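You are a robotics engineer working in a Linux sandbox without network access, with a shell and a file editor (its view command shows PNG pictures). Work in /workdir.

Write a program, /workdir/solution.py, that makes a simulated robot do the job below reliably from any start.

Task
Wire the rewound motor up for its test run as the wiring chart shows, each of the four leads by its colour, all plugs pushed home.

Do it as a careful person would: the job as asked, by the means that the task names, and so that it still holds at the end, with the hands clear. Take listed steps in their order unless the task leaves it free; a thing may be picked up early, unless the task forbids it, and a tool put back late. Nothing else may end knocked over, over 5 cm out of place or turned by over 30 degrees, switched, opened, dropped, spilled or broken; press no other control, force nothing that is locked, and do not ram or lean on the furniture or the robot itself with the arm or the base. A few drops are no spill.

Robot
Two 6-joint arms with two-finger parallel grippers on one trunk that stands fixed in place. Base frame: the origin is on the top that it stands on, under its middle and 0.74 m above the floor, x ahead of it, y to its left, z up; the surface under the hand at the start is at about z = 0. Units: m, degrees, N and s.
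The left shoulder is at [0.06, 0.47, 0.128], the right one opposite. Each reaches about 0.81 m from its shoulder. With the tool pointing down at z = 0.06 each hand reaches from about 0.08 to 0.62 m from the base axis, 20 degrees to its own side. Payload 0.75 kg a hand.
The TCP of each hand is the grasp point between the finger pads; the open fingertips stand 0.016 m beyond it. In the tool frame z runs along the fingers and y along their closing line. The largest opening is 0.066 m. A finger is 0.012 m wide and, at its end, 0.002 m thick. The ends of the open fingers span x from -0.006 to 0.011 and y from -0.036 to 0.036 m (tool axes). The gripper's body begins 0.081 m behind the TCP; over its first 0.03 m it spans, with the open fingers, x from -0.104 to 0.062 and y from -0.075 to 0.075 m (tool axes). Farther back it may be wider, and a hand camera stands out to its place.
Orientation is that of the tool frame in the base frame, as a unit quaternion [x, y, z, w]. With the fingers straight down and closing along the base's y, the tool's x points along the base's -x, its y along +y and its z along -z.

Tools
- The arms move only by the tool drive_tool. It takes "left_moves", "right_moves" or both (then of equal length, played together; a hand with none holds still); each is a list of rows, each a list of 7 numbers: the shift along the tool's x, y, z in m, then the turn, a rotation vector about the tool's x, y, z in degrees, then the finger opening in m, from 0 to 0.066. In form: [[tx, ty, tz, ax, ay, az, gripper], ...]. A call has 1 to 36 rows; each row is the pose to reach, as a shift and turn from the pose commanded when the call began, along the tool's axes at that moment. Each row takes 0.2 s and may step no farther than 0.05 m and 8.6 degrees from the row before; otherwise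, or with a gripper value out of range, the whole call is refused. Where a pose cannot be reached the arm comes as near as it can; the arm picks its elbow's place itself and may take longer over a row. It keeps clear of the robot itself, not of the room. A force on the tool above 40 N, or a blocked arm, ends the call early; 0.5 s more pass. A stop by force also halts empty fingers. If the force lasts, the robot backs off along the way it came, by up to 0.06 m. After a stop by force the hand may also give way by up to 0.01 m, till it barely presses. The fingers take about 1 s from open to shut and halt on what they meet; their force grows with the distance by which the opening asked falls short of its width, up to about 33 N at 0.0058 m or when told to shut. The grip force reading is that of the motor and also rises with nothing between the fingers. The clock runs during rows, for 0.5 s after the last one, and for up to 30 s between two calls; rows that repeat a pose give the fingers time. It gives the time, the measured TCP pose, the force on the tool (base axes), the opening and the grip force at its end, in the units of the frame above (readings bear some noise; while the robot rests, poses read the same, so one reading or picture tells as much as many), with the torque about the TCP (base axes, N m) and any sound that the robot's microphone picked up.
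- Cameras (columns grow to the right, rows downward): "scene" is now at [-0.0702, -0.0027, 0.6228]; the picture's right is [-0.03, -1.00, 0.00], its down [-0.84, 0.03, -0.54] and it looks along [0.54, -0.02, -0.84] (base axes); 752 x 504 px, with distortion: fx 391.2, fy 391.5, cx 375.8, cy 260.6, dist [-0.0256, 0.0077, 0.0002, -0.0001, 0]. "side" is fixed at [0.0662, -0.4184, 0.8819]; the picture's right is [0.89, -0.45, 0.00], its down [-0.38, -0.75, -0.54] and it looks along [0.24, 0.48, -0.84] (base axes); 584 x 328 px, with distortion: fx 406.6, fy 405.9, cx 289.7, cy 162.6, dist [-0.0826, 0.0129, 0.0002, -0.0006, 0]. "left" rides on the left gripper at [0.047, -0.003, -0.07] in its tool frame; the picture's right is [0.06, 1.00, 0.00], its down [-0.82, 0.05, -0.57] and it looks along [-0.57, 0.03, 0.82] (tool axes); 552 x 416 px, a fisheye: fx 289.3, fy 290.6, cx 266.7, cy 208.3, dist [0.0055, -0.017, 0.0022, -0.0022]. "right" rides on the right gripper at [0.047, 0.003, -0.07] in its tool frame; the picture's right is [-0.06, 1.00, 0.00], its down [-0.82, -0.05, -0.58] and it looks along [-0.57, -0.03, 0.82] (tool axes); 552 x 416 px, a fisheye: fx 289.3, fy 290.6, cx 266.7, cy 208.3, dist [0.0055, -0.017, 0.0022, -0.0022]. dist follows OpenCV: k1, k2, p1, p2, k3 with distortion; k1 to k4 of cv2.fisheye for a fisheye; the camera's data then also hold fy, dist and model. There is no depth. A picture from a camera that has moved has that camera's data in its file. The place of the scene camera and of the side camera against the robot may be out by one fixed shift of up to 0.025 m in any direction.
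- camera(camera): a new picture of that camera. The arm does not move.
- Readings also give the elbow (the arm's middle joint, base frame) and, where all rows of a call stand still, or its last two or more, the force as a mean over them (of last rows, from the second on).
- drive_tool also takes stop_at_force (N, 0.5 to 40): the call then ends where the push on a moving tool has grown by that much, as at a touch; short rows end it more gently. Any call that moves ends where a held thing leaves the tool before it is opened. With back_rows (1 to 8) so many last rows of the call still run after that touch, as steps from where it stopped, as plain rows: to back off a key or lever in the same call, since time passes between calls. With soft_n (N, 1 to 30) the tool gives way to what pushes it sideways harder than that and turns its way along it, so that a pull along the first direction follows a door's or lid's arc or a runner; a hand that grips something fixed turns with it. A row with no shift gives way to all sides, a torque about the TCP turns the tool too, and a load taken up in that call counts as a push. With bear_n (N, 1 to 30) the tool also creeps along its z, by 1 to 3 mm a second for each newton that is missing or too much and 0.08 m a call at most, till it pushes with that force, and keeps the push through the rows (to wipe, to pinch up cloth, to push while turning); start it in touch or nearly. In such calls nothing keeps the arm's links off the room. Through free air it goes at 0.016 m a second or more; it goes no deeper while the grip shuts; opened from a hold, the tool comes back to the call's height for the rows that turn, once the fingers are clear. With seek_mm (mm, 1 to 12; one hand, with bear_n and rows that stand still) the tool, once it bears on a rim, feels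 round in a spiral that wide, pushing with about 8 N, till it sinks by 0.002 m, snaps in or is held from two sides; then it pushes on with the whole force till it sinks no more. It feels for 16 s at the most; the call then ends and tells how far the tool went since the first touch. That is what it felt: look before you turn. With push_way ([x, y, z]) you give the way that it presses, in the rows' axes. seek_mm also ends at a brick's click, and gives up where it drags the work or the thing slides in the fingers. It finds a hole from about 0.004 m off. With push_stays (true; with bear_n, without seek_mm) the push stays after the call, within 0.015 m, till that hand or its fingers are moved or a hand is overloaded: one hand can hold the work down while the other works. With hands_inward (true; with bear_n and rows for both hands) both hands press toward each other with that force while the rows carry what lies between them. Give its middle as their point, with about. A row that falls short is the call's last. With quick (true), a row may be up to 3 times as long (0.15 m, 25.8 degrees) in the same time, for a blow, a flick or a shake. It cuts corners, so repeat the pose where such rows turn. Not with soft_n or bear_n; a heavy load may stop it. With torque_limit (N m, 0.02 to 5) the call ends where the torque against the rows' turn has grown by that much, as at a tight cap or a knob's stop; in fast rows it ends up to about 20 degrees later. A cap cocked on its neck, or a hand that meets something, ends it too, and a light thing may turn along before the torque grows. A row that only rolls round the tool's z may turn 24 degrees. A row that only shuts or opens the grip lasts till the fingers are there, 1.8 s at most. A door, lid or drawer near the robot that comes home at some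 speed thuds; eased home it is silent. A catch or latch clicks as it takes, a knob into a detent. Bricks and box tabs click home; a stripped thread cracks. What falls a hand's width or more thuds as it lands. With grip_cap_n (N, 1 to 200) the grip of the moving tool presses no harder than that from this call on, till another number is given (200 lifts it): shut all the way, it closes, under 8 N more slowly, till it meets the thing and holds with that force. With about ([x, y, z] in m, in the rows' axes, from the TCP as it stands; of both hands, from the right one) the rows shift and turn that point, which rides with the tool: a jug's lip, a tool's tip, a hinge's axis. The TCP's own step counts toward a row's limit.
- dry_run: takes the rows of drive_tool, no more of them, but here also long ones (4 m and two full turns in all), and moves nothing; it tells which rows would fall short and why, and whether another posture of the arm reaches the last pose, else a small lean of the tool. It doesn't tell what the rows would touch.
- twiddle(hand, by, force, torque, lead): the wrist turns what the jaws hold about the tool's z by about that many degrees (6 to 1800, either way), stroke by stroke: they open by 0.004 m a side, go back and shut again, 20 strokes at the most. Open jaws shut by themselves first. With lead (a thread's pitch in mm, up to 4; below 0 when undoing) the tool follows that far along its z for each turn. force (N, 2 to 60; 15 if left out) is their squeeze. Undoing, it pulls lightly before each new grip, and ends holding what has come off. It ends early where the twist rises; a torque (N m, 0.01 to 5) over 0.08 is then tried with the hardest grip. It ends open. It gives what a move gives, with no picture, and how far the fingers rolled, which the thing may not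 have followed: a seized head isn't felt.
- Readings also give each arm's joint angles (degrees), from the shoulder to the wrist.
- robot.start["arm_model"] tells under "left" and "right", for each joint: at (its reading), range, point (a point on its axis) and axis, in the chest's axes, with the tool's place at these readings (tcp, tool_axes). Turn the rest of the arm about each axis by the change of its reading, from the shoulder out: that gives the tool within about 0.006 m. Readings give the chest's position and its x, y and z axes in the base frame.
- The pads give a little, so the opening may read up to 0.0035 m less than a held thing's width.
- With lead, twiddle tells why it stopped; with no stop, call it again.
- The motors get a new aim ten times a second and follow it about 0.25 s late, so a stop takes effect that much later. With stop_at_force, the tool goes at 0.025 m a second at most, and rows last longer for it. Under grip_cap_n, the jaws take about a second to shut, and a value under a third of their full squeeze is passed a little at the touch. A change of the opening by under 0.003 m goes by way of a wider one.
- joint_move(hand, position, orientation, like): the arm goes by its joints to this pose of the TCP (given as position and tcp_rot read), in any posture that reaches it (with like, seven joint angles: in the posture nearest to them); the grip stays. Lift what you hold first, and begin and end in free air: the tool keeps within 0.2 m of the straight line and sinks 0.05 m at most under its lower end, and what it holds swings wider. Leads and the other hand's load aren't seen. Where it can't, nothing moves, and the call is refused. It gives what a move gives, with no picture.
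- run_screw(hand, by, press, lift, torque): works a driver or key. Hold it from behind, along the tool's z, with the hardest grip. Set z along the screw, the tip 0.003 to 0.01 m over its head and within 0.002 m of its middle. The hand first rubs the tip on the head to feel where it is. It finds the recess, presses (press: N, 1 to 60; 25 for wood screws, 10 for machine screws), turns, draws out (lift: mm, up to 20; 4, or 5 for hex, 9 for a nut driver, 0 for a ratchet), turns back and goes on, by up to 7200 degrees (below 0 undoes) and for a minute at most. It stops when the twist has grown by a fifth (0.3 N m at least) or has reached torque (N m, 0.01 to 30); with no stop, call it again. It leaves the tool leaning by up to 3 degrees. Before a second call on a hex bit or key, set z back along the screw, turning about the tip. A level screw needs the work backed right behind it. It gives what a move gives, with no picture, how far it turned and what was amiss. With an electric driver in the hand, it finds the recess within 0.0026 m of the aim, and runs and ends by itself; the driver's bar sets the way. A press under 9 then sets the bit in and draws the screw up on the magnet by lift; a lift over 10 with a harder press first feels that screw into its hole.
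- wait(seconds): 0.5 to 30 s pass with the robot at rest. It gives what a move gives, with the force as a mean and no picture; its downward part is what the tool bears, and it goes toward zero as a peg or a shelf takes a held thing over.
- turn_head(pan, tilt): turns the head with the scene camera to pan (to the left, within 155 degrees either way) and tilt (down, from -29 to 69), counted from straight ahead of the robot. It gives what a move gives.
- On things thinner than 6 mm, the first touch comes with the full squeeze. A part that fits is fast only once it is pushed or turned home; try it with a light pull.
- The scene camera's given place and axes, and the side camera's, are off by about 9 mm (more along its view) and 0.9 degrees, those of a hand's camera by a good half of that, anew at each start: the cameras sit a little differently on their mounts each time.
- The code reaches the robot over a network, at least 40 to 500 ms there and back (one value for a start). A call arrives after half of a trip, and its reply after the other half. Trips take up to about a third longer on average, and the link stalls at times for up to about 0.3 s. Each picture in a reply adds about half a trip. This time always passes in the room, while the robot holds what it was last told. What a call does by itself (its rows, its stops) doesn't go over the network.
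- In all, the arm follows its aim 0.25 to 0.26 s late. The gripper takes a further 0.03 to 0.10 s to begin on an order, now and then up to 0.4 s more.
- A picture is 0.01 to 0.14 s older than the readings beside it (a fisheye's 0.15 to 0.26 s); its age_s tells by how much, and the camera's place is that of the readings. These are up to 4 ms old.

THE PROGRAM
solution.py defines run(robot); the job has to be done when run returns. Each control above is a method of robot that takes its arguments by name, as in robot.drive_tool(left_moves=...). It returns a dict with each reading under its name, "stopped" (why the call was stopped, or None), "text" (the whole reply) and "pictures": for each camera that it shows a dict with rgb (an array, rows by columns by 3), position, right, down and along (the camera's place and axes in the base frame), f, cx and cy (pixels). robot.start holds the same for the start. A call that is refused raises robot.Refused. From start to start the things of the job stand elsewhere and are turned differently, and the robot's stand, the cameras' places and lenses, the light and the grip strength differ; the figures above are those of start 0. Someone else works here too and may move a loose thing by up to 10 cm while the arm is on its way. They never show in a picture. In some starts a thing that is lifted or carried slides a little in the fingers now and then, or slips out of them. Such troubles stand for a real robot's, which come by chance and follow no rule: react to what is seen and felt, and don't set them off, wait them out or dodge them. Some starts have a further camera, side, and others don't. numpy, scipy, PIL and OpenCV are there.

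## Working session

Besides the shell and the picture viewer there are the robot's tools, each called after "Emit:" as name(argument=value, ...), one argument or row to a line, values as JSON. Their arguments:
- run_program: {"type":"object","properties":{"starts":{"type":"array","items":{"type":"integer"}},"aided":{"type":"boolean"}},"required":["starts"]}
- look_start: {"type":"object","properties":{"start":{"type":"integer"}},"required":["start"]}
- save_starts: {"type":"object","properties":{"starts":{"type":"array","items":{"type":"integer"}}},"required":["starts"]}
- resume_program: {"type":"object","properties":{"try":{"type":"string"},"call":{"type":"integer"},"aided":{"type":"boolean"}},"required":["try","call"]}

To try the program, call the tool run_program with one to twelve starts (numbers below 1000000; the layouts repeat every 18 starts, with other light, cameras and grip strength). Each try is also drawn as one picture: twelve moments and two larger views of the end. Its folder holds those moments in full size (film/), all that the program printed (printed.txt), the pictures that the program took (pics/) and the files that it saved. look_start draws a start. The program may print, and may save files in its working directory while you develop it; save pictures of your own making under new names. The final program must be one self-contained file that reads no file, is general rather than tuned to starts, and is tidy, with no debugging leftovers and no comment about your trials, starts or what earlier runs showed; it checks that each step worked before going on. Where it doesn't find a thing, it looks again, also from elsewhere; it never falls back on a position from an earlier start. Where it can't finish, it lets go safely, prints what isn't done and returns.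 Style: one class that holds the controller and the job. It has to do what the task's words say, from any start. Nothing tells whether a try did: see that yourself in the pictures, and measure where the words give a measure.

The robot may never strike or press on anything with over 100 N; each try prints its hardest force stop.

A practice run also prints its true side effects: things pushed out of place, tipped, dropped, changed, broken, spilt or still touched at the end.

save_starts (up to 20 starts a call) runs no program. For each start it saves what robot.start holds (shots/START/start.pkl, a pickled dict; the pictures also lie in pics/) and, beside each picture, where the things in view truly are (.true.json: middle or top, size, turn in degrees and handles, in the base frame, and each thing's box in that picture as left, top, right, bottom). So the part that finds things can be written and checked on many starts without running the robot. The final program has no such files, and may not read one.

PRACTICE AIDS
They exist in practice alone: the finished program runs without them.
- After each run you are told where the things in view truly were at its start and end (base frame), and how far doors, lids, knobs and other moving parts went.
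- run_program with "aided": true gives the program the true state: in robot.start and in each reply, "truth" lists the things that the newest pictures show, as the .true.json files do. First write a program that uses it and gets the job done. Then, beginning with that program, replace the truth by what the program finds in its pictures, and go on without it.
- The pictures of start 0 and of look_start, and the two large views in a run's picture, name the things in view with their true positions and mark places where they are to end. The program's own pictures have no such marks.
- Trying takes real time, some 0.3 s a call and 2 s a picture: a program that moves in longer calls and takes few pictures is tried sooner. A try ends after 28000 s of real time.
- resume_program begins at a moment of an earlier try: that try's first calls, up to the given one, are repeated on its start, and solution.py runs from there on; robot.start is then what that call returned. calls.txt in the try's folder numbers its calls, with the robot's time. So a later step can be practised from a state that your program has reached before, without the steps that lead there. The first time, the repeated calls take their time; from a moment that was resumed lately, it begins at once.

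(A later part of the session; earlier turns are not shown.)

```bash
cd /workdir && cat src/a_head.py src/b0_room.py
```

```text
"""Wires the rewound motor up for its test run.

Each lead joins the two sockets of its own colour, as the wiring chart shows. A plug is picked
off the bench with the hand leaning over its cable, stood upright by leaning the hand the other
way, steered to its socket by the hand's camera and pushed home. The arms are read inexactly,
so every picture of the boxes also refines a model of where the hands truly are.
"""
from functools import lru_cache
from types import SimpleNamespace as Record

import cv2
import numpy as np
from scipy.optimize import least_squares
from scipy.spatial.transform import Rotation

# The chart: each lead's colour, with the box and the name of its two sockets.
CHART = {
    "red": {"supply": "LIVE", "motor": "RUN"},
    "black": {"supply": "NEUTRAL", "motor": "COMMON"},
    "yellow": {"capacitor": "CAP A", "motor": "AUX"},
    "blue": {"capacitor": "CAP B", "motor": "START"},
}
# The boxes, measured from the middle of their row of sockets: x to the back, y along the row.
# Their parts (x, y, top, radius) are the meter; the motor, its wires and clamps; the capacitor.
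BOXES = {
    "supply": Record(
        sockets={"black": -0.021, "red": 0.021}, back=0.106, half=0.043,
        parts=[(0.075, 0, 0.05, 0.023)]),
    "motor": Record(
        sockets={"blue": -0.054, "yellow": -0.018, "red": 0.018, "black": 0.054},
        back=0.029, half=0.073,
        parts=[(0.135, 0, 0.055, 0.085), (0.135, 0, 0.068, 0.06), (0.135, 0, 0.115, 0.02),
               ((0.03, 0.07), (-0.03, 0.03), 0.07), ((0.07, 0.135), (-0.02, 0.02), 0.1),
               ((0.075, 0.105), (-0.095, 0.095), 0.045)]),
    "capacitor": Record(
        sockets={"blue": -0.021, "yellow": 0.021}, back=0.075, half=0.043,
        parts=[((0.04, 0.064), (-0.034, 0.034), 0.073)]),
}
BOX_FRONT = -0.034
BOX_TOP = 0.040
RING = 0.0108           # outer radius of the white ring round a socket
BARREL = 0.006          # radius of a plug's barrel
HALF_BARREL = 0.014     # half of its length; a plug's place is the middle of its barrel
PIN = 0.014             # length of the pin
FINGER_END = 0.016      # the fingertips' z in the tool frame ...
FINGER_EDGES = (-0.002, 0.0084)     # ... and the x of their two corners
# Sections (x0, x1, y0, y1, z) through a finger, from its pad outward, and through the rest of the
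# hand: its rail, its camera, the bracket opposite and its motor.
FINGER = [(-0.002, 0.0084, 0, 0.002, FINGER_END), (-0.010, 0.016, 0, 0.020, -0.020),
          (-0.011, 0.018, 0, 0.056, -0.026), (-0.018, 0.022, 0, 0.056, -0.075)]
PALM = [((-0.03, 0.03, -0.075, 0.075, -0.078), (-0.03, 0.03, -0.075, 0.075, -0.111)),
        ((0.04, 0.06, -0.016, 0.016, -0.068), (0.03, 0.062, -0.016, 0.016, -0.1)),
        ((-0.065, -0.03, -0.024, 0.024, -0.082), (-0.104, -0.03, -0.024, 0.024, -0.096)),
        ((-0.104, -0.03, -0.024, 0.024, -0.096), (-0.112, -0.03, -0.024, 0.024, -0.12)),
        ((-0.035, 0.035, -0.035, 0.035, -0.13), (-0.03, 0.03, -0.03, 0.03, -0.18))]
GRIP = np.array([0.002, 0, 0.012])  # where a barrel lies between the pads, in the tool frame
OPEN = 0.066
TEXEL = 0.0005          # pixel size of the flattened pictures of a box's top
UP = np.array([0.0, 0.0, 1.0])
DOWNWARD = np.diag([-1.0, 1, -1])   # the tool's axes with the fingers straight down
JOINTS = [0, 1, 3, 4, 5, 6]         # the joints that move, among the seven that are read

# Spread of an arm's unknown errors: its joints' zeros, the seat of its base, the seat of its
# hand, and a rest that changes with the posture.
REST = np.r_[[0.0004] * 3, np.radians([0.06] * 3)]
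ARM_ERRORS = np.r_[np.radians([1.5, 0.4, 0.4, 2.5, 2.5, 2.5]), [0.0007] * 3, np.radians([0.1] * 3),
                   [0.0007] * 3, np.radians([0.4] * 3), REST]


# ---------------------------------------------------------------------------------- geometry

def unit(v):
    return v / (np.linalg.norm(v, axis=-1, keepdims=True) + 1e-12)


def skew(v):
    return np.array([[0, -v[2], v[1]], [v[2], 0, -v[0]], [-v[1], v[0], 0]])


def turn(vector):
    """Rotation matrix of a rotation vector."""
    angle = np.sqrt(np.dot(vector, vector)) + 1e-15
    k = skew(vector) / angle
    return np.eye(3) + np.sin(angle) * k + (1 - np.cos(angle)) * k @ k


def turn_vector(rotation):
    return Rotation.from_matrix(rotation).as_rotvec()


def frame(rotation, place):
    pose = np.eye(4)
    pose[:3, :3], pose[:3, 3] = rotation, place
    return pose


def inverse(pose):
    return frame(pose[:3, :3].T, -pose[:3, :3].T @ pose[:3, 3])


def carry(pose, points):
    """Points of a frame, expressed in the frame that holds its pose."""
    return np.asarray(points) @ pose[:3, :3].T + pose[:3, 3]


def shifted(pose, shift):
    return frame(pose[:3, :3], pose[:3, 3] + shift)


def nudged(pose, twist):
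    """The pose shifted by twist[:3] and turned about its own origin by twist[3:]."""
    return frame(turn(twist[3:]) @ pose[:3, :3], pose[:3, 3] + twist[:3])


def twist_to(goal, pose):
    return np.r_[goal[:3, 3] - pose[:3, 3], turn_vector(goal[:3, :3] @ pose[:3, :3].T)]


def heading(degrees):
    return turn(UP * np.radians(degrees))[:, 0]


def bearing(direction):
    return np.degrees(np.arctan2(direction[1], direction[0]))


def attitude(yaw, lean, tilt=0):
    """Tool axes: the fingers swung from straight down toward yaw by lean, and sideways by tilt."""
    return Rotation.from_euler("ZXY", [yaw, tilt, -lean], degrees=True).as_matrix() @ DOWNWARD


def pose_of(stance):
    """The tool's pose in a stance: the place of the GRIP point, then yaw, lean and tilt."""
    axes = attitude(*stance[3:])
    return frame(axes, stance[:3] - axes @ GRIP)


def stance_of(pose):
    yaw, tilt, pitch = Rotation.from_matrix(pose[:3, :3] @ DOWNWARD).as_euler("ZXY", degrees=True)
    return np.r_[carry(pose, GRIP), yaw, -pitch, tilt]


def raised(stance, height):
    return stance + np.r_[height * UP, 0, 0, 0]


def backed(stance, distance, height):
    """A stance drawn back against its yaw and raised."""
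    return stance + np.r_[height * UP - distance * heading(stance[3]), 0, 0, 0]


def grid(xs, ys, z):
    x, y = np.meshgrid(xs, ys, indexing="ij")
    return np.stack([x, y, np.full_like(x, z)], -1)


# -------------------------------------------------------------------------------- kinematics

def make_arm(start, name, index):
    model = start["arm_model"][name]
    chest = np.array(start["chest position"])
    axes = Rotation.from_matrix(np.array(model["tool_axes"]).T).as_matrix()
    home = frame(axes, model["tcp"] + chest)
    size = len(ARM_ERRORS)
    return Record(
        name=name, side=1 if name == "left" else -1, errors=slice(index * size, (index + 1) * size),
        zero=np.radians(model["at"])[JOINTS], limits=np.radians(model["range"])[JOINTS],
        points=np.array(model["point"])[JOINTS] + chest, axes=unit(np.array(model["axis"])[JOINTS]),
        home=home, ordered=home, grip=OPEN, q=None, seen_at=None, balance=None,
        mount=inverse(home) @ make_view(start["pictures"][name]).pose,
        droop=np.zeros(6), slack=np.radians([0.17, 0.9, 0.42, 0.15, 0.28, 0.1]))


def chain(arm, q):
    """The tool's pose as read at joint angles q, its Jacobian, and the joints' places."""
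    moved = np.eye(4)
    points, axes = np.zeros((6, 3)), np.zeros((6, 3))
    for j, (point, axis) in enumerate(zip(arm.points, arm.axes)):
        points[j], axes[j] = carry(moved, point), moved[:3, :3] @ axis
        rotation = turn(axis * (q[j] - arm.zero[j]))
        moved = moved @ frame(rotation, point - rotation @ point)
    pose = moved @ arm.home
    return pose, np.c_[np.cross(axes, pose[:3, 3] - points), axes].T, points


def read_joints(arm, reply):
    """Joint angles, refined by the pose reading, which is rounded more finely."""
    q = np.radians(reply[arm.name + "_joint angles"])[JOINTS]
    read = frame(Rotation.from_quat(reply[arm.name + "_tcp_rot"]).as_matrix(),
                 reply[arm.name + "_position"])
    pose, jacobian, _ = chain(arm, q)
    weight = np.repeat([6.0, 0.9], 3)
    rows = jacobian * weight[:, None]
    return q + np.linalg.solve(rows.T @ rows + np.eye(6), rows.T @ (weight * twist_to(read, pose)))


def true_tool(arm, q, errors):
    """The tool's true pose and how it changes with each error; the first six are the joints."""
    pose, jacobian, points = chain(arm, q + errors[:6])
    effect = np.c_[jacobian, np.eye(6), np.zeros((6, 6)), np.eye(6)]
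    effect[:3, 9:12] = skew(points[0] - pose[:3, 3])
    effect[:3, 12:15] = effect[3:, 15:18] = pose[:3, :3]
    return nudged(pose, effect[:, 6:] @ errors[6:]), effect


# ---------------------------------------------------------------------------------- pictures

def make_view(picture):
    axes = np.array([picture["right"], picture["down"], picture["along"]]).T
    return Record(rgb=np.asarray(picture["rgb"], np.float32), dist=np.array(picture["dist"]),
                  focal=np.array([picture["f"], picture["fy"]]),
                  centre=np.array([picture["cx"], picture["cy"]]),
                  pose=frame(Rotation.from_matrix(axes).as_matrix(), picture["position"]))


def fisheye_gain(view, angle):
    return np.polyval([*view.dist[::-1], 1], np.minimum(angle, 1.4) ** 2)


def project(view, points, pose=None):
    local = carry(inverse(view.pose if pose is None else pose), points)
    radius = np.hypot(local[..., 0], local[..., 1]) + 1e-12
    angle = np.arctan2(radius, local[..., 2])
    scale = angle * fisheye_gain(view, angle) / radius
    return local[..., :2] * scale[..., None] * view.focal + view.centre


def pixel_rates(view, points):
    """How the pixels of points change as the points shift, in pixels a metre."""
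    pixels = project(view, points)
    return np.stack([project(view, points + d) - pixels for d in np.eye(3) * 1e-5], -1) / 1e-5


def in_picture(view, pixels, margin=3):
    size = np.array(view.rgb.shape[1::-1])
    inside = np.all((pixels > margin) & (pixels < size - 1 - margin), -1)
    return inside & (np.linalg.norm((pixels - view.centre) / view.focal, axis=-1) < 1.0)


def sample(image, pixels):
    pixels = pixels.astype(np.float32)
    return cv2.remap(image, pixels[..., 0], pixels[..., 1], cv2.INTER_LINEAR,
                     borderMode=cv2.BORDER_REPLICATE)


def slopes(image, blur=0.7):
    """Brightness gradients along the rows and along the columns."""
    smooth = cv2.GaussianBlur(image, (0, 0), blur)
    return cv2.Sobel(smooth, -1, 0, 1) / 8, cv2.Sobel(smooth, -1, 1, 0) / 8


def peaks(score, least, apart):
    """Indices of the local maxima of a score map, best first."""
    tops = np.argwhere((score > least) & (score == cv2.dilate(score, np.ones((apart, apart)))))
    return sorted(map(tuple, tops), key=lambda at: -score[at])


def vertex(before, at, after):
    """Offset of a peak from the middle of three samples."""
    return np.clip((before - after) / (2 * (before - 2 * at + after) - 1e-9), -1, 1)


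def summit(score):
    """Place of a score map's maximum, to a part of a cell and from the map's middle; its value."""
    inner = score[1:-1, 1:-1]
    i, j = np.add(np.unravel_index(inner.argmax(), inner.shape), 1)
    place = [i + vertex(*score[i - 1:i + 2, j]), j + vertex(*score[i, j - 1:j + 2])]
    return place - (np.array(score.shape) - 1) / 2, score[i, j]


# ----------------------------------------------------------------------- the hand's own fingers

def finger_outline(side, opening):
    """Points along a fingertip's outline in the tool frame, and the outline's direction there."""
    far, near = (np.array([x, opening / 2 + 0.0003, FINGER_END]) for x in FINGER_EDGES)
    lines = [(far, [-0.004, 0, -0.022]), (far, near - far), (near, [0.004, 0.01, -0.022])]
    along = np.linspace(0.08, 0.92, 16)[:, None]
    points = np.vstack([origin + along * way for origin, way in lines])
    ways = np.repeat([way for _, way in lines], len(along), 0)
    return points * [1, side, 1], ways * [1, side, 1]


def fit_mount(views, nominal):
    """The camera's pose in the tool frame, from where the open fingertips show in its pictures."""
    edges = 0
    for view in views:
        down, right = slopes(view.rgb)
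        doubled = np.dstack([(right ** 2 - down ** 2).mean(-1), (2 * right * down).mean(-1)])
        size = np.sqrt(np.linalg.norm(doubled, axis=-1))
        edges += doubled / ((size + 1e-3) * (cv2.dilate(size, np.ones((5, 5))) + 3))[..., None]
    view = views[0]
    tips = np.array([finger_outline(side, OPEN)[0][24] for side in (1, -1)])
    spread = np.r_[[0.004] * 3, np.radians([0.4] * 3)]
    error = np.zeros(6)
    for reach in (45, 3, 2):
        mount = nudged(nominal, error * spread)
        found = project(view, tips, mount)
        steps = np.arange(-reach, reach + 1.0)
        shifts = grid(steps, steps, 0)[..., :2].reshape(-1, 1, 2)
        for tip, side in zip(found, (1, -1)):
            points, ways = finger_outline(side, OPEN)
            pixels = project(view, points, mount)
            x, y = unit(project(view, points + 0.01 * ways, mount) - pixels).T
            agree = sample(edges, pixels + shifts) * np.c_[y * y - x * x, -2 * x * y]
            tip += summit(agree.sum((1, 2)).reshape(len(steps), -1))[0]
        error = least_squares(lambda e: np.r_[
            (project(view, tips, nudged(nominal, e * spread)) - found).ravel() / 0.2, e], error).x
    return nudged(nominal, error * spread)


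def white_balance(views, mount):
    """Gains that give the hand's grey fingers, and so all else, their true colours."""
    grey = np.mean([view.rgb[finger_mask(view, mount, OPEN) > 0].mean(0) for view in views], 0)
    return grey.mean() / grey


def finger_mask(view, mount, opening):
    """1 where the hand's own fingers hide the picture."""
    mask = np.zeros(view.rgb.shape[:2], np.uint8)
    sections = [(-0.003, 0.009, 0.001, FINGER_END), (-0.010, 0.016, 0.020, -0.020),
                (-0.011, 0.018, 0.058, -0.026), (-0.018, 0.022, 0.060, -0.075)]
    for side in (1, -1):
        corners = np.array([[[x, side * (opening / 2 + y), z] for x in (x0, x1) for y in (0, thick)]
                            for x0, x1, thick, z in sections])
        for pair in zip(corners, corners[1:]):
            ends = np.vstack(pair)
            pixels = project(view, (ends[:, None] + ends[None]).reshape(-1, 3) / 2, mount)
            cv2.fillConvexPoly(mask, cv2.convexHull(pixels.round().astype(np.int32)), 1)
    return cv2.dilate(mask, np.ones((3, 3))).astype(np.float32)


def visible(view, pixels):
    """Which pixels lie in the picture and beside the fingers."""
    hidden = sample(view.fingers, pixels.reshape(-1, *pixels.shape[-2:]))
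    return in_picture(view, pixels) & (hidden.reshape(pixels.shape[:-1]) < 0.5)


# ------------------------------------------------------------------------- boxes and sockets

def find_rings(view):
    """The white-edged sockets in a picture: place, pixel and colour of each."""
    plane = grid(np.arange(0.08, 0.55, 0.001), np.arange(-0.42, 0.42, 0.001), BOX_TOP)
    grey = view.rgb.mean(-1)
    along_x, along_y = slopes(sample(grey, project(view, plane)))
    size = np.hypot(along_x, along_y) + 2
    i, j = np.mgrid[-18:19, -18:19] * 0.001
    distance = np.hypot(i, j) + 1e-9
    radii = RING * 1.07 ** np.arange(-3, 4)
    scores = []
    for radius in radii:
        band = np.exp(-0.5 * ((distance - radius - 0.0004) / 0.0006) ** 2)
        band /= -band.sum() * distance
        scores.append(cv2.filter2D(along_x / size, -1, band * i)
                      + cv2.filter2D(along_y / size, -1, band * j))
    scores = np.array(scores)
    best = scores.max(0)
    spokes = np.array([[heading(a) for a in range(0, 360, 10)]])
    rings = []
    for i, j in peaks(best[2:-2, 2:-2], 0.6, 15):
        place = plane[i + 2, j + 2] + np.r_[summit(best[i:i + 5, j:j + 5])[0] * 0.001, 0]
        radius = radii[scores[:, i + 2, j + 2].argmax()]
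        disc = np.median(sample(view.rgb, project(view, place + spokes * 0.58 * radius))[0], 0)
        r, g, b = disc / (disc.sum() + 20)
        votes = {"red": r - g - 0.05, "yellow": min(r, g) - b - 0.01, "blue": b - r - 0.07,
                 "black": 0.03}
        place, share = centre_ring(view, place, radius)
        if share > 0.8:
            rings.append(Record(place=place, pixel=project(view, place),
                                colour=max(votes, key=votes.get)))
    return rings


def centre_ring(view, place, radius):
    """The exact middle of a ring near place, and the share of its rim that shows."""
    angles = np.arange(48) * np.pi / 24
    spokes = np.c_[np.cos(angles), np.sin(angles), 0 * angles]
    offsets = np.arange(-0.0024, 0.0025, 0.0002)
    pixels = project(view, place + spokes[:, None] * (radius + offsets)[:, None])
    profile = cv2.GaussianBlur(sample(view.rgb, pixels).mean(-1), (9, 1), 2,
                               borderType=cv2.BORDER_REPLICATE)
    fall = -np.gradient(profile, axis=1)
    fall = np.maximum(fall - 0.6 * fall.max(1, keepdims=True), 1e-9)
    rim = fall @ offsets / fall.sum(1)
    shapes = np.c_[spokes[:, :2], np.ones(48), np.cos(2 * angles), np.sin(2 * angles)]
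    fit, misfit = robust_solve(shapes, rim / 0.0002, np.full(5, 100.0), np.zeros(5))
    return place + np.r_[fit[:2] * 0.0002, 0], np.mean(abs(misfit) < 2)


def robust_solve(rows, values, spread, expected):
    """Linear fit that discounts outliers; values have unit noise, the unknowns a normal prior."""
    weight = np.ones(len(values))
    for tolerance in (8, 4, 2, 1.5, 1.5, 1.5):
        heavy = rows.T * weight
        fit = np.linalg.solve(heavy @ rows + np.diag(spread ** -2),
                              heavy @ values + expected / spread ** 2)
        misfit = values - rows @ fit
        weight = 1 / (1 + (misfit / tolerance) ** 2)
    return fit, misfit


def group_rings(rings, box):
    """The rings that are this box's sockets, in its order, or None."""
    colours, offsets = list(box.sockets), np.array(list(box.sockets.values()))
    span = offsets[-1] - offsets[0]
    for first in (r for r in rings if r.colour == colours[0]):
        for last in (r for r in rings if r.colour == colours[-1]):
            row = (last.place - first.place) / span
            if not (0.75 < np.linalg.norm(row) < 1.3 and row[1] > 0.5):
                continue
            middle = (first.place + last.place) / 2
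            near = [r for r in rings if np.linalg.norm(r.place - middle) < span / 2 + 0.055]
            near.sort(key=lambda r: r.place @ row)
            if [r.colour for r in near] == colours:
                return near
    return None


def lid_grid(box, margin=0):
    """Points on the lettered part of a box's top, in the box's frame, with a margin in texels."""
    half = round(box.half / TEXEL) - 4 + margin
    back = round(min(box.back - 0.002, 0.036) / TEXEL) + margin
    return grid(np.arange(-60 - margin, back + 1) * TEXEL, np.arange(-half, half + 1) * TEXEL, 0)


def match_lid(view, box, pose, lid, reach):
    """Finds patches of a box's lettering in a picture: their places on the box and pixels."""
    margin = round(reach / TEXEL)
    local = lid_grid(box, margin)
    pixels = project(view, carry(pose, local))
    shown, flat = visible(view, pixels), sample(view.rgb, pixels)
    places, found = [], []
    for y in box.sockets.values():
        rates = (pixel_rates(view, carry(pose, [0, y, 0])) @ pose[:3, :2]) * TEXEL
        cells = grid(np.arange(-8.0, 9), np.arange(-8.0, 9), 0)[..., :2]
        blur = np.exp(-0.5 * ((cells @ rates.T / 0.8) ** 2).sum(-1))
        soft = cv2.filter2D(lid, -1, blur / blur.sum())
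        for x, aside, deep, wide in ((0, 0, 24, 24), (0, -0.009, 24, 12), (0, 0.009, 24, 12),
                                     (-0.018, -0.008, 16, 16), (-0.018, 0.008, 16, 16)):
            i, j = np.round(([x, y + aside] - local[margin, margin, :2]) / TEXEL).astype(int)
            patch = soft[i - deep:i + deep + 1, j - wide:j + wide + 1]
            area = np.s_[i - deep:i + deep + 2 * margin + 1, j - wide:j + wide + 2 * margin + 1]
            if shown[area][margin:-margin, margin:-margin].mean() < 0.85:
                continue
            shift, score = summit(cv2.matchTemplate(flat[area], patch, cv2.TM_CCOEFF_NORMED))
            if score > 0.72 and abs(shift).max() < margin - 0.8:
                places.append([x, y + aside, 0])
                found.append(project(view, carry(pose, places[-1] + np.r_[shift * TEXEL, 0])))
    return places, found



# --------------------------------------------------------------------------- room for the hand

def block(pose, xs, ys, top, radius=0.0):
    """An upright obstacle: a rectangle in a level frame, grown by radius, from the bench to top."""
    middle = carry(pose, [np.mean(xs), np.mean(ys), 0])
    return [*middle[:2], *pose[:2, 0], np.ptp(xs) / 2, np.ptp(ys) / 2, radius, top]


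def robot_blocks(arms):
    """The robot's mast and feet, and the limits of the bench that lies between its shoulders."""
    base = np.eye(4)
    blocks = [block(base, 0.01, 0, 0.11, 0.05), block(base, 0.01, 0, 0.7, 0.022)]
    for arm in arms:
        x, y, _ = arm.points[0]
        blocks += [block(base, x, y, 0.012, 0.105), block(base, x, y, 0.16, 0.07),
                   block(base, (-1, 1), (y + arm.side * 0.11, y + arm.side), 1)]
    return blocks


def box_blocks(name, pose):
    """A box, its screw tabs and what stands on it or behind it."""
    box = BOXES[name]
    parts = [((BOX_FRONT, box.back), (-box.half, box.half), BOX_TOP),
             ((BOX_FRONT - 0.02, box.back + 0.02), (-0.009, 0.009), 0.005)]
    return [block(pose, *part) for part in parts + box.parts]


def gaps(points, blocks):
    """Distance of each point from the nearest block, negative inside."""
    x, y, cos, sin, deep, wide, radius, top = np.transpose(blocks)
    dx, dy = points[:, :1] - x, points[:, 1:2] - y
    aside = outside(abs(dx * cos + dy * sin) - deep, abs(dy * cos - dx * sin) - wide) - radius
    return outside(aside, points[:, 2:] - top).min(1)


def outside(a, b):
    return np.hypot(np.maximum(a, 0), np.maximum(b, 0)) + np.minimum(np.maximum(a, b), 0)


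def loft(first, last, counts):
    """Points all over a solid between two rectangles (x0, x1, y0, y1, z)."""
    return np.vstack([grid(np.linspace(x0, x1, counts[0]), np.linspace(y0, y1, counts[1]), z)
                      for x0, x1, y0, y1, z in np.linspace(first, last, counts[2])]).reshape(-1, 3)


@lru_cache
def hand_shape(opening):
    """Points on the hand in the tool frame, and the room that each should keep."""
    finger = np.vstack([loft(*pair, (3, 5, 5)) for pair in zip(FINGER, FINGER[1:])])
    finger += [0, opening / 2, 0]
    points = np.vstack([finger, finger * [1, -1, 1]] + [loft(*part, (3, 7, 3)) for part in PALM])
    return points, 0.0005 + 0.05 * np.maximum(GRIP[2] - points[:, 2], 0)
```

```bash
cd /workdir && cat src/b_plugs.py src/c_locate.py
```

```text
# ------------------------------------------------------------------------------------- plugs

def tint(view, colour):
    """How much each pixel of a picture looks like a lead of this colour."""
    r, g, b = np.moveaxis(np.log(cv2.GaussianBlur(view.rgb, (0, 0), 0.6) * view.balance + 12), -1, 0)
    hues = {"red": r - np.maximum(g, b) - 0.7 * abs(g - b) - 0.1,
            "yellow": np.minimum(r, g) - b - 0.5 * abs(r - g) - 0.05,
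            "blue": 1.6 * (b - np.maximum(r, g) - 0.08)}
    if colour in hues:
        return np.clip(hues[colour], 0, 0.8)
    return np.minimum(r + b - 2 * g, 0.1) - g - 4 * np.maximum(np.max(list(hues.values()), 0), 0)


def block_mask(view, blocks, level):
    """1 where the parts of blocks above that level hide the picture."""
    mask = np.zeros(view.rgb.shape[:2], np.uint8)
    spokes = np.array([heading(a) for a in range(10, 360, 20)])
    for x, y, cos, sin, deep, wide, radius, top in blocks:
        if level - 0.003 < top < 0.17 and max(deep, wide) < 0.2:
            rim = np.sign(spokes) * [deep, wide, 0] + spokes * radius
            rim = rim @ [[cos, sin, 0], [-sin, cos, 0], UP] + [x, y, 0]
            pixels = project(view, np.vstack([rim + (level - BARREL) * UP, rim + top * UP]))
            if in_picture(view, pixels).any():
                cv2.fillConvexPoly(mask, cv2.convexHull(pixels.round().astype(np.int32)), 1)
    return mask


def find_plugs(view, colour, plane, hidden, turns=range(0, 360, 10)):
    """Plugs that lie in a plane, given as a grid of points 1 mm apart; the best match first."""
    pixels = project(view, plane)
    seen = (in_picture(view, pixels) & (sample(hidden, pixels) < 0.5)).astype(np.float32)
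    flat = sample(tint(view, colour), pixels)
    light = np.log(sample(view.rgb, pixels).min(-1) + 12)
    thick, broad = (cv2.morphologyEx(flat, cv2.MORPH_OPEN, cv2.getStructuringElement(
        cv2.MORPH_ELLIPSE, (size, size))) for size in (7, 29))
    blobs = cv2.erode(((thick - broad > 0.22) * seen)[::2, ::2], np.ones((2, 2)))
    cells = 2.0 * np.argwhere(blobs)[:6000]
    if not len(cells):
        return []
    # The parts of a plug and of the ground round it, in mm along and across it, and if they show.
    length = range(-11, 12, 3)
    parts = [(length[:4], (-3.5, 0, 3.5), 1), (length[4:], (-3.5, 0, 3.5), 1),
             ((-17, -20, -23), (-0.7, 0.7), 1), (length, (-9,), 0), (length, (9,), 0),
             ((-19, -22), (-6, 6), 0), ((18, 21, 25), (-4.5, 4.5), 0), ((18, 20, 22, 24), (0,), 0)]
    spots = [np.array([(u, v) for u in us for v in vs], float) for us, vs, _ in parts]
    member = np.repeat(np.eye(len(parts)), [len(spot) for spot in spots], 0)
    wanted, spots = member @ [part[2] for part in parts], np.vstack(spots)
    scores = []
    for angle in turns:
        at = (cells[:, None] + spots @ turn(UP * np.radians(angle))[:2, :2].T)[..., ::-1]
        value, weight = sample(flat, at), sample(seen, at) + 1e-4
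        means = (value * weight) @ member / (weight @ member)
        ground = np.median(means[:, 3:7], 1)
        contrast = np.maximum(means[:, :2].mean(1) - ground, 0.35)
        share = np.clip(((value - ground[:, None]) / contrast[:, None] - 0.2) / 0.55, 0, 1)
        wrong = (abs(share - wanted) * weight + (0.2 + 0.3 * wanted) * (1 - weight)) @ member / member.sum(0)
        shine = np.diff((sample(light, at) @ member / member.sum(0))[:, -2:])[:, 0]
        scores.append(1 - np.linalg.norm(wrong, axis=1) - 0.2 * np.clip(1 - shine / 0.15, 0, 1))
    angles, scores = np.array(turns)[np.argmax(scores, 0)], np.max(scores, 0)
    axes = unit(np.array([plane[1, 0], plane[0, 1]]) - plane[0, 0])
    plugs = []
    while scores.max() > 0.25:
        best = scores.argmax()
        near = np.linalg.norm(cells - cells[best], axis=1)
        weight = np.exp((scores - scores[best]) / 0.04) * (near < 5)
        plugs.append(Record(colour=colour, score=scores[best], axis=heading(angles[best])[:2] @ axes,
                            place=plane[0, 0] + 0.001 * weight @ cells / weight.sum() @ axes))
        scores[near < 11.5] = -1
    return plugs


def plug_outline(place, axis, eye):
    """Points on a plug's outline as seen from eye, the pin's tip last, and their outward ways."""
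    ahead = (eye - place) @ axis
    facing = eye - place - ahead * axis
    distance, facing = np.linalg.norm(facing), unit(facing)
    across = np.cross(axis, facing)
    points, ways = [], []
    flanks = [(s, BARREL) for s in np.linspace(-0.0125, 0.01, 9)]
    for along, radius in flanks + [(-0.0165, 0.0036), (-0.0195, 0.0033), (-0.0225, 0.0029)]:
        for side in (1, -1):
            ways.append(unit(side * across + facing * radius / distance))
            points.append(place + along * axis + radius * ways[-1])
    for along, radius, spots in ((HALF_BARREL, 0.0047, (-0.65, -0.5, -0.2, 0.2, 0.5, 0.65)),
                                 (-HALF_BARREL, 0.0058, (-0.87, -0.8, 0.8, 0.87)),
                                 (HALF_BARREL + PIN, 0.0006, (0,))):
        far = -1 if ahead / along > 1 else 1
        for spot in spots:
            ways.append(np.sign(along) * axis)
            points.append(place + along * axis
                          + radius * (spot * across + far * np.sqrt(1 - spot ** 2) * facing))
    return np.array(points), np.array(ways)


def find_edges(view, hue, pixels, ways, reach):
    """How far out along ways a plug's edge truly lies from each pixel, and how sharply it shows."""
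    steps = np.arange(-reach - 2, reach + 2.1, 0.5)
    at = pixels[:, None] + ways[:, None] * steps[:, None]
    rgb, hue = (np.gradient(cv2.GaussianBlur(sample(image, at), (9, 1), 1.5, borderType=cv2.BORDER_REPLICATE), axis=1)
                for image in (view.rgb, hue))
    hue[-1] = rgb[-1].sum(-1)
    sharp = np.linalg.norm(rgb, axis=-1)
    best = (sharp * np.clip(-hue / 0.02, 0, 1))[:, 4:-4].argmax(1) + 4
    three = [sharp[np.arange(len(best)), best + k] for k in (-1, 0, 1)]
    found = (three[1] >= np.maximum(three[0], three[2])) & (hue[np.arange(len(best)), best] < 0)
    return steps[best] + 0.5 * vertex(*three), np.clip(three[1] / 4 - 0.25, 0, 1) * found


def fit_plug(view, plug, shifts, swings):
    """Fits a plug's outline to a picture. shifts and swings say, as vectors, how it may be off."""
    hue = tint(view, plug.colour)
    freedom = np.array([np.r_[shift, 0, 0, 0] for shift in shifts]
                       + [np.r_[0, 0, 0, swing] for swing in swings])

    def placed(amounts):
        twist = amounts @ freedom
        return plug.place + twist[:3], turn(twist[3:]) @ plug.axis

    def outline(amounts):
        points, ways = plug_outline(*placed(amounts), view.pose[:3, 3])
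        pixels = project(view, points)
        return pixels, unit(project(view, points + 1e-4 * ways) - pixels)

    amounts = np.zeros(len(freedom))
    scale = view.focal[0] / np.linalg.norm(plug.place - view.pose[:3, 3])
    for reach in (round(2 + 0.0012 * scale), 2.5, 1.5):
        pixels, ways = outline(amounts)
        offsets, sharp = find_edges(view, hue, pixels, ways, reach)
        weight = sharp * in_picture(view, pixels) / 0.35
        rates = [((outline(amounts + step)[0] - pixels) * ways).sum(1) / 1e-3
                 for step in np.eye(len(amounts)) * 1e-3]
        rows = np.transpose(rates + [np.full(len(pixels), 0.4)])
        fit, misfit = robust_solve(rows * weight[:, None], offsets * weight,
                                   np.ones(len(amounts) + 1), np.r_[-amounts, 0])
        amounts = amounts + fit[:-1]
    place, axis = placed(amounts)
    agree = (sharp > 0.2) & (abs(offsets - rows @ fit) < 0.9)
    return Record(colour=plug.colour, place=place, axis=axis, score=plug.score, agree=agree,
                  pixels=outline(amounts)[0], misfit=offsets - rows @ fit, bias=fit[-1] * 0.4)


def in_grip(colour, lean):
    """A plug as it lies in the tool frame after a grasp with that lean."""
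    axis = attitude(0, -lean).T @ [-1, 0, 0]
    return Record(colour=colour, place=GRIP + 0.002 * axis, axis=axis, score=1)


class Wiring:
    """The controller of both arms and the job."""

    def __init__(self, robot):
        self.robot = robot
        self.arms = [make_arm(robot.start, name, i) for i, name in enumerate(("left", "right"))]
        self.take(robot.start)
        for arm in self.arms:
            arm.order = arm.q
        # One filter holds both arms' errors and each box's x, y and yaw.
        spread = np.r_[ARM_ERRORS, ARM_ERRORS, np.tile([0.1, 0.1, 0.5], len(BOXES))]
        self.state, self.covariance = np.zeros(len(spread)), np.diag(spread ** 2)
        self.slots = {}
        self.lids = {}
        self.plugged = set()        # the sockets, as (box, colour), with a plug in them ...
        self.home = set()           # ... and those where it has snapped home
        self.last_seen = {colour: [] for colour in CHART}

    # ------------------------------------------------------------------- where things truly are

    def take(self, reply):
        self.reply = reply
        for arm in self.arms:
            arm.q = read_joints(arm, reply)

    def opening(self, arm):
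        return self.reply[arm.name + "_grip_width"]

    def tool(self, arm, q=None):
        return true_tool(arm, arm.q if q is None else q, self.state[arm.errors])[0]

    def box_pose(self, name):
        x, y, yaw = self.state[self.slots[name]]
        return frame(turn(UP * yaw), [x, y, BOX_TOP])

    def socket(self, name, colour):
        return carry(self.box_pose(name), [0, BOXES[name].sockets[colour], 0])

    def snap(self, arm):
        view = make_view(self.robot.camera(camera=arm.name)["pictures"][arm.name])
        view.q, view.opening, view.balance = arm.q, self.opening(arm), arm.balance
        return view

    def adopt(self, arm, view):
        """Gives a picture its expected pose; the arm's rest error fades with the way it came."""
        if arm.seen_at is not None:
            keep = np.exp(-0.1 - np.linalg.norm(view.q - arm.seen_at) / 0.6)
            rest = np.arange(arm.errors.stop - 6, arm.errors.stop)
            self.state[rest] *= keep
            self.covariance[rest] *= keep
            self.covariance[:, rest] *= keep
            self.covariance[rest, rest] += (1 - keep ** 2) * REST ** 2
        arm.seen_at = view.q
        view.pose = self.tool(arm, view.q) @ arm.mount
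        view.fingers = finger_mask(view, arm.mount, view.opening)
        view.marks = []

    def correct(self, arm, view, marks, prior, noise=0.2):
        """Updates the filter from its prior by marks: (box, place on the box, pixel)."""
        state, covariance = prior
        weight = np.ones(len(marks))
        for tolerance in (8, 3, 1.5, 1, 1):
            tool, effect = true_tool(arm, view.q, self.state[arm.errors])
            view.pose = tool @ arm.mount
            poses = {name: self.box_pose(name) for name in self.slots}
            points = np.array([carry(poses[name], place) for name, place, _ in marks])
            misfit = np.array([pixel for _, _, pixel in marks]) - project(view, points)
            rows = np.zeros((len(marks), 2, len(state)))
            for row, rate, point, mark in zip(rows, pixel_rates(view, points), points, marks):
                row[:, arm.errors] = rate @ (skew(point - tool[:3, 3]) @ effect[3:] - effect[:3])
                swing = skew(UP) @ (point - poses[mark[0]][:3, 3])
                row[:, self.slots[mark[0]]] = np.c_[rate[:, :2], rate @ swing]
            rows = rows.reshape(-1, len(state))
            scatter = rows @ covariance @ rows.T + np.diag(np.repeat(noise ** 2 / weight, 2))
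            gain = np.linalg.solve(scatter, rows @ covariance).T
            new = state + gain @ (misfit.ravel() + rows @ (self.state - state))
            left = np.linalg.norm(misfit - (rows @ (new - self.state)).reshape(-1, 2), axis=1)
            weight = 1 / (1 + (left / tolerance) ** 2) ** 2
            self.state = new
        self.covariance = covariance - gain @ scatter @ gain.T
        view.pose = self.tool(arm, view.q) @ arm.mount
        view.marks = [mark for mark, miss in zip(marks, left) if miss < 1.2]

    def locate_by_rings(self, arm, view):
        """Finds whole boxes in a picture, wherever they stand, and corrects the filter."""
        self.adopt(arm, view)
        rings = find_rings(view)
        marks = []
        for index, (name, box) in enumerate(BOXES.items()):
            group = group_rings(rings, box)
            if group is None:
                continue
            middle = np.mean([ring.place for ring in group], 0)
            if name not in self.slots:
                first = 2 * len(ARM_ERRORS) + 3 * index
                self.slots[name] = slice(first, first + 3)
                yaw = np.radians(bearing(group[-1].place - group[0].place) - 90)
                self.state[self.slots[name]] = [*middle[:2], yaw]
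            if np.linalg.norm(middle - self.box_pose(name)[:3, 3]) < 0.08:
                marks += [(name, [0, y, 0], r.pixel) for y, r in zip(box.sockets.values(), group)]
        if marks:
            self.correct(arm, view, marks, (self.state, self.covariance))

    def locate(self, arm, view):
        """Corrects the filter by the lettering of the boxes that a picture shows."""
        self.adopt(arm, view)
        prior = self.state, self.covariance
        for reach in (0.014, 0.004, 0.0025):
            marks = []
            for name, lid in self.lids.items():
                pose = self.box_pose(name)
                sight = view.pose[:3, 3] - pose[:3, 3]
                if sight[2] / (sight @ sight) > 1.3:
                    found = match_lid(view, BOXES[name], pose, lid, reach)
                    marks += [(name, *pair) for pair in zip(*found)]
            if len(marks) < 3:
                break
            self.correct(arm, view, marks, prior)
        if len(view.marks) < 4:
            self.state, self.covariance = prior
            view.pose, view.marks = self.tool(arm, view.q) @ arm.mount, []

    def look(self, arm):
        view = self.snap(arm)
        self.locate(arm, view)
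        return view

    def learn_lid(self, name, view):
        """Keeps a flattened picture of a box's top if this view shows all of it."""
        pixels = project(view, carry(self.box_pose(name), lid_grid(BOXES[name])))
        rings = sum(mark[0] == name for mark in view.marks)
        if rings == len(BOXES[name].sockets) and visible(view, pixels)[4:88].mean() > 0.99:
            self.lids[name] = sample(view.rgb, pixels)
```

```bash
cd /workdir && cat src/d_motion.py src/e_survey.py
```

```text
    # ----------------------------------------------------------------------------------- motion

    def solve(self, arm, goal, q=None):
        """Joint angles near q that truly put the tool at goal, or None."""
        q = (arm.q if q is None else q).copy()
        for _ in range(40):
            pose, effect = true_tool(arm, q, self.state[arm.errors])
            miss, jacobian = twist_to(goal, pose), effect[:, :6]
            if abs(miss).max() < 2e-5:
                margin = np.minimum(q - arm.limits[:, 0], arm.limits[:, 1] - q)
                return q if margin.min() > 0.04 else None
            step = np.linalg.solve(jacobian.T @ jacobian + 1e-5 * np.eye(6), jacobian.T @ miss)
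            q += step * min(1, 0.35 / abs(step).max())
        return None

    def glide(self, arm, goals, pace):
        """Rows of joint angles through the goals, with the tool going by about pace a row."""
        rows, q = [], arm.q
        for goal in goals:
            poses = [chain(arm, part)[0] for part in np.linspace(q, goal, 5)]
            steps = np.array([twist_to(b, a) for a, b in zip(poses, poses[1:])]).reshape(4, 2, 3)
            far, swing = 4 * np.linalg.norm(steps, axis=2).max(0)
            count = int(max(far / pace, swing / 0.11, abs(goal - q).max() / 0.13)) + 1
            rows += list(np.linspace(q, goal, count + 1)[1:])
            q = goal
        return rows

    def drive(self, *moves, free=True):
        """Plays (arm, rows of joint angles), leading each joint by what its friction takes."""
        length = max(len(rows) for _, rows in moves)
        plans = []
        for arm, rows in moves:
            orders, way = [], np.zeros(6)
            for before, q in zip([arm.q] + rows, rows):
                way = np.clip(way + (q - before) / 0.0012, -1, 1)
                orders.append(q + arm.droop + arm.slack * way)
            plans.append((arm, orders + orders[-1:] * (length - len(rows)), way, arm.q))
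        if not self.play(*[plan[:2] for plan in plans]):
            return False
        for arm, orders, way, start in plans:
            if free:
                surprise = orders[-1] - arm.q - arm.droop - arm.slack * way
                arm.droop += 0.5 * surprise * abs(way)
                arm.slack = np.clip(arm.slack + 0.15 * surprise * way, 0.001, 0.025)
        return True

    def play(self, *moves, **options):
        """Sends (arm, rows of joint orders) as they are; False if the robot stopped short."""
        for first in range(0, len(moves[0][1]), 24):
            for arm, orders in moves:
                poses = [chain(arm, q)[0] for q in orders[first:first + 24]]
                steps = [inverse(arm.ordered) @ pose for pose in poses]
                options[arm.name + "_moves"] = [
                    np.r_[step[:3, 3], np.degrees(turn_vector(step[:3, :3])), arm.grip].tolist()
                    for step in steps]
                arm.ordered, arm.order = poses[-1], orders[first:first + 24][-1]
            self.take(self.robot.drive_tool(**options))
            if self.reply["stopped"]:
                for arm, _ in moves:
                    arm.ordered, arm.order = chain(arm, arm.q)[0], arm.q
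                return False
        return True

    def settle(self, arm, goal, point, tolerance, tries=6):
        """Corrects the hand till a point of the tool frame is where goal puts it."""
        for _ in range(tries):
            pose, effect = true_tool(arm, arm.q, self.state[arm.errors])
            miss = np.r_[carry(goal, point) - carry(pose, point), twist_to(goal, pose)[3:]]
            weight = 1 / np.r_[tolerance, [0.025] * 3]
            if np.linalg.norm((miss * weight)[:3]) < 1 and abs(miss * weight)[3:].max() < 1.2:
                return True
            rows = effect[:, :6].copy()
            rows[:3] -= skew(pose[:3, :3] @ point) @ rows[3:]
            rows *= weight[:, None]
            moving = list(range(6))
            while True:
                step = np.zeros(6)
                part = rows[:, moving]
                step[moving] = np.linalg.solve(part.T @ part + 100 * np.eye(len(moving)),
                                               part.T @ (miss * weight))
                share = abs(step[moving]) * np.linalg.norm(part, axis=0)
                if share.min() > 0.45 or len(moving) == 1:
                    break
                del moving[share.argmin()]
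            self.drive((arm, [arm.q + step]))
        return False

    def set_grip(self, arm, opening):
        arm.grip = opening
        return self.play((arm, [arm.order]))

    # --------------------------------------------------------------------------- finding a way

    def fixtures(self):
        """The things on the bench that stay where they are, as blocks."""
        return robot_blocks(self.arms) + [
            part for name in self.slots for part in box_blocks(name, self.box_pose(name))]

    def obstacles(self):
        """The fixtures, the sloping chart behind the motor and the plugs that are in."""
        blocks = self.fixtures()
        if "motor" in self.slots:
            blocks += [block(self.box_pose("motor"), (0.23 + 0.45 * z, 0.45), (-0.33, 0.33), z + 0.05)
                       for z in np.arange(0, 0.25, 0.05)]
            blocks += [block(self.box_pose("motor"), (-0.08, 1), (0.49 * side, side), 0.06) for side in (1, -1)]
        return blocks + [block(np.eye(4), *self.socket(*socket)[:2], top, radius)
                         for socket in self.plugged for top, radius in ((0.068, BARREL), (0.085, 0.003))]

    def clearance(self, arm, q, opening, blocks):
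        """The least room to spare round the hand and forearm at joint angles q."""
        pose = self.tool(arm, q)
        elbow, wrist = chain(arm, q)[2][[2, 4]]
        shape, room = hand_shape(round(opening, 3))
        hand = carry(pose, shape)
        return min((gaps(hand, blocks) - room).min(),
                   (hand[:, 2] - room)[shape[:, 2] < -0.02].min() - 0.004,
                   gaps(np.linspace(elbow, wrist, 12), blocks).min() - 0.04,
                   arm.side * (arm.points[0, 1] - elbow[1]) + 0.035)

    def trace(self, arm, stances, q, opening, blocks):
        """Joint angles along straight legs between stances; None if blocked or out of reach."""
        way = []
        room = min(0, self.clearance(arm, q, opening, blocks) - 0.001)
        for a, b in zip(stances, stances[1:]):
            count = int(max(np.linalg.norm((b - a)[:3]) / 0.028, np.linalg.norm((b - a)[3:]) / 5.5) + 0.999)
            for stance in np.linspace(a, b, count + 1)[1:]:
                before, q = q, self.solve(arm, pose_of(stance), q)
                if (q is None or abs(q - before).max() > 0.5 or q[4] < 0.15
                        or self.clearance(arm, q, opening, blocks) < room):
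                    return None
                way.append(q)
        return way or [q]

    def route(self, arm, goal, q=None, opening=None):
        """Joint angles along a free way up, across and down to the stance goal, or None."""
        q = arm.q if q is None else q
        opening = opening or max(arm.grip, 2 * BARREL)
        start, blocks = stance_of(self.tool(arm, q)), self.obstacles()
        swing = (goal[3] - start[3] + 180) % 360 - 180
        near = np.linalg.norm((goal - start)[:2]) < 0.02 and abs(swing) < 15
        ways = []
        for yaw in start[3] + np.array([swing, swing - 360 * np.sign(swing)])[:1 + (abs(swing) > 60)]:
            end = np.r_[goal[:3], yaw, goal[4:]]
            for height in (0.0 if near else 0.09, 0.14, 0.2):
                a, b = (raised(stance, max(0, height - stance[2])) for stance in (start, end))
                back, front = sorted((a, b), key=lambda stance: -stance[0])
                dx, dy = abs(b - a)[:2] + 1e-6
                corner = np.r_[front[0], back[1], (back + (front - back) * dx / (dx + dy))[2:]]
                ways += [[start, a, *via, b, end] for via in (
                    [], [corner], [np.r_[b[:3], a[3:]]], [np.r_[a[:3], b[3:]]])]
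        if self.plugged:
            cables = [block(np.eye(4), *self.socket(*socket)[:2], 0.17, 0.035) for socket in self.plugged]
            ways.sort(key=lambda way: gaps(np.linspace(way[:-1], way[1:], 20).reshape(-1, 6)[:, :3], cables).min() < 0)
        return next(filter(None, (self.trace(arm, way, q, opening, blocks) for way in ways)), None)

    def slide(self, arm, *stances, pace=0.01, free=True):
        """Takes the hand a short way in straight lines."""
        way = [self.solve(arm, pose_of(stance)) for stance in stances]
        return (all(q is not None for q in way)
                and self.drive((arm, self.glide(arm, way, pace)), free=free))

    def travel(self, *goals):
        """Takes each (arm, stance) there at the same time; False if one of them can't."""
        ways = [(arm, self.route(arm, goal)) for arm, goal in goals]
        moves = [(arm, self.glide(arm, way, 0.035)) for arm, way in ways if way]
        return bool(moves) and self.drive(*moves) and len(moves) == len(goals)

    # ----------------------------------------------------------------------------------- survey

    def lookout(self, arm, place, height, yaw=0, lean=-15, beyond=0.22):
        """The stance whose camera, from that height, sees place so far beyond the fingertips."""
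        axes, lens = attitude(yaw, lean), arm.mount[:3, 3]
        sight = axes @ turn([0, beyond, 0]) @ ([FINGER_EDGES[1], 0, FINGER_END] - lens)
        eye = place + sight * (height - place[2]) / sight[2]
        return stance_of(frame(axes, eye - axes @ lens))

    def rest(self, arm):
        """The stance in which an arm is out of the other's way and overlooks its own side."""
        return np.array([0.27, arm.side * 0.32, 0.21, 0, -15, 0])

    def find_boxes(self):
        """Calibrates both hands' cameras and looks round till all three boxes are found."""
        views = {arm.name: [] for arm in self.arms}
        for count, (x, y, z, yaw, lean) in enumerate((
                (0.27, 0.3, 0.2, -25, -15), (0.27, 0.15, 0.23, 0, -12), (0.33, 0.15, 0.23, 0, -12),
                (0.24, 0.13, 0.26, 0, -22), (0.3, 0.24, 0.26, 0, -20), (0.34, 0.2, 0.26, 0, 0))):
            self.travel(*[(arm, np.array([x, arm.side * y, z, arm.side * yaw, lean, 0]))
                          for arm in self.arms])
            for arm in self.arms:
                views[arm.name].append(self.snap(arm))
                if count == 1:
                    first = make_view(self.robot.start["pictures"][arm.name])
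                    arm.mount = fit_mount([first] + views[arm.name], arm.mount)
                    arm.balance = white_balance(views[arm.name], arm.mount)
                while count and views[arm.name]:
                    self.locate_by_rings(arm, views[arm.name].pop())
            if len(self.slots) == len(BOXES):
                return True
        return False

    def study(self, *pairs):
        """Has each (arm, box name) look at that box from the front, then from above for its lid."""
        for height, lean in ((0.15, 28), (0.18, -6), (0.2, 2), (0.19, -18), (0.23, -4)):
            pairs = [(arm, name) for arm, name in pairs if name not in self.lids]
            self.travel(*[(arm, self.lookout(arm, self.box_pose(name)[:3, 3], height + 0.03 * (name == "motor"), 0, lean))
                          for arm, name in pairs])
            for arm, name in pairs:
                view = self.snap(arm)
                self.locate_by_rings(arm, view)
                if lean < 0:
                    self.learn_lid(name, view)

    def survey(self):
        """Finds the boxes and learns how their tops look."""
        left, right = self.arms
        if self.find_boxes():
            self.study((left, "supply"), (right, "capacitor"))
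            self.travel((right, self.rest(right)))
            self.study((left, "motor"))
        return len(self.lids) == len(BOXES)
```

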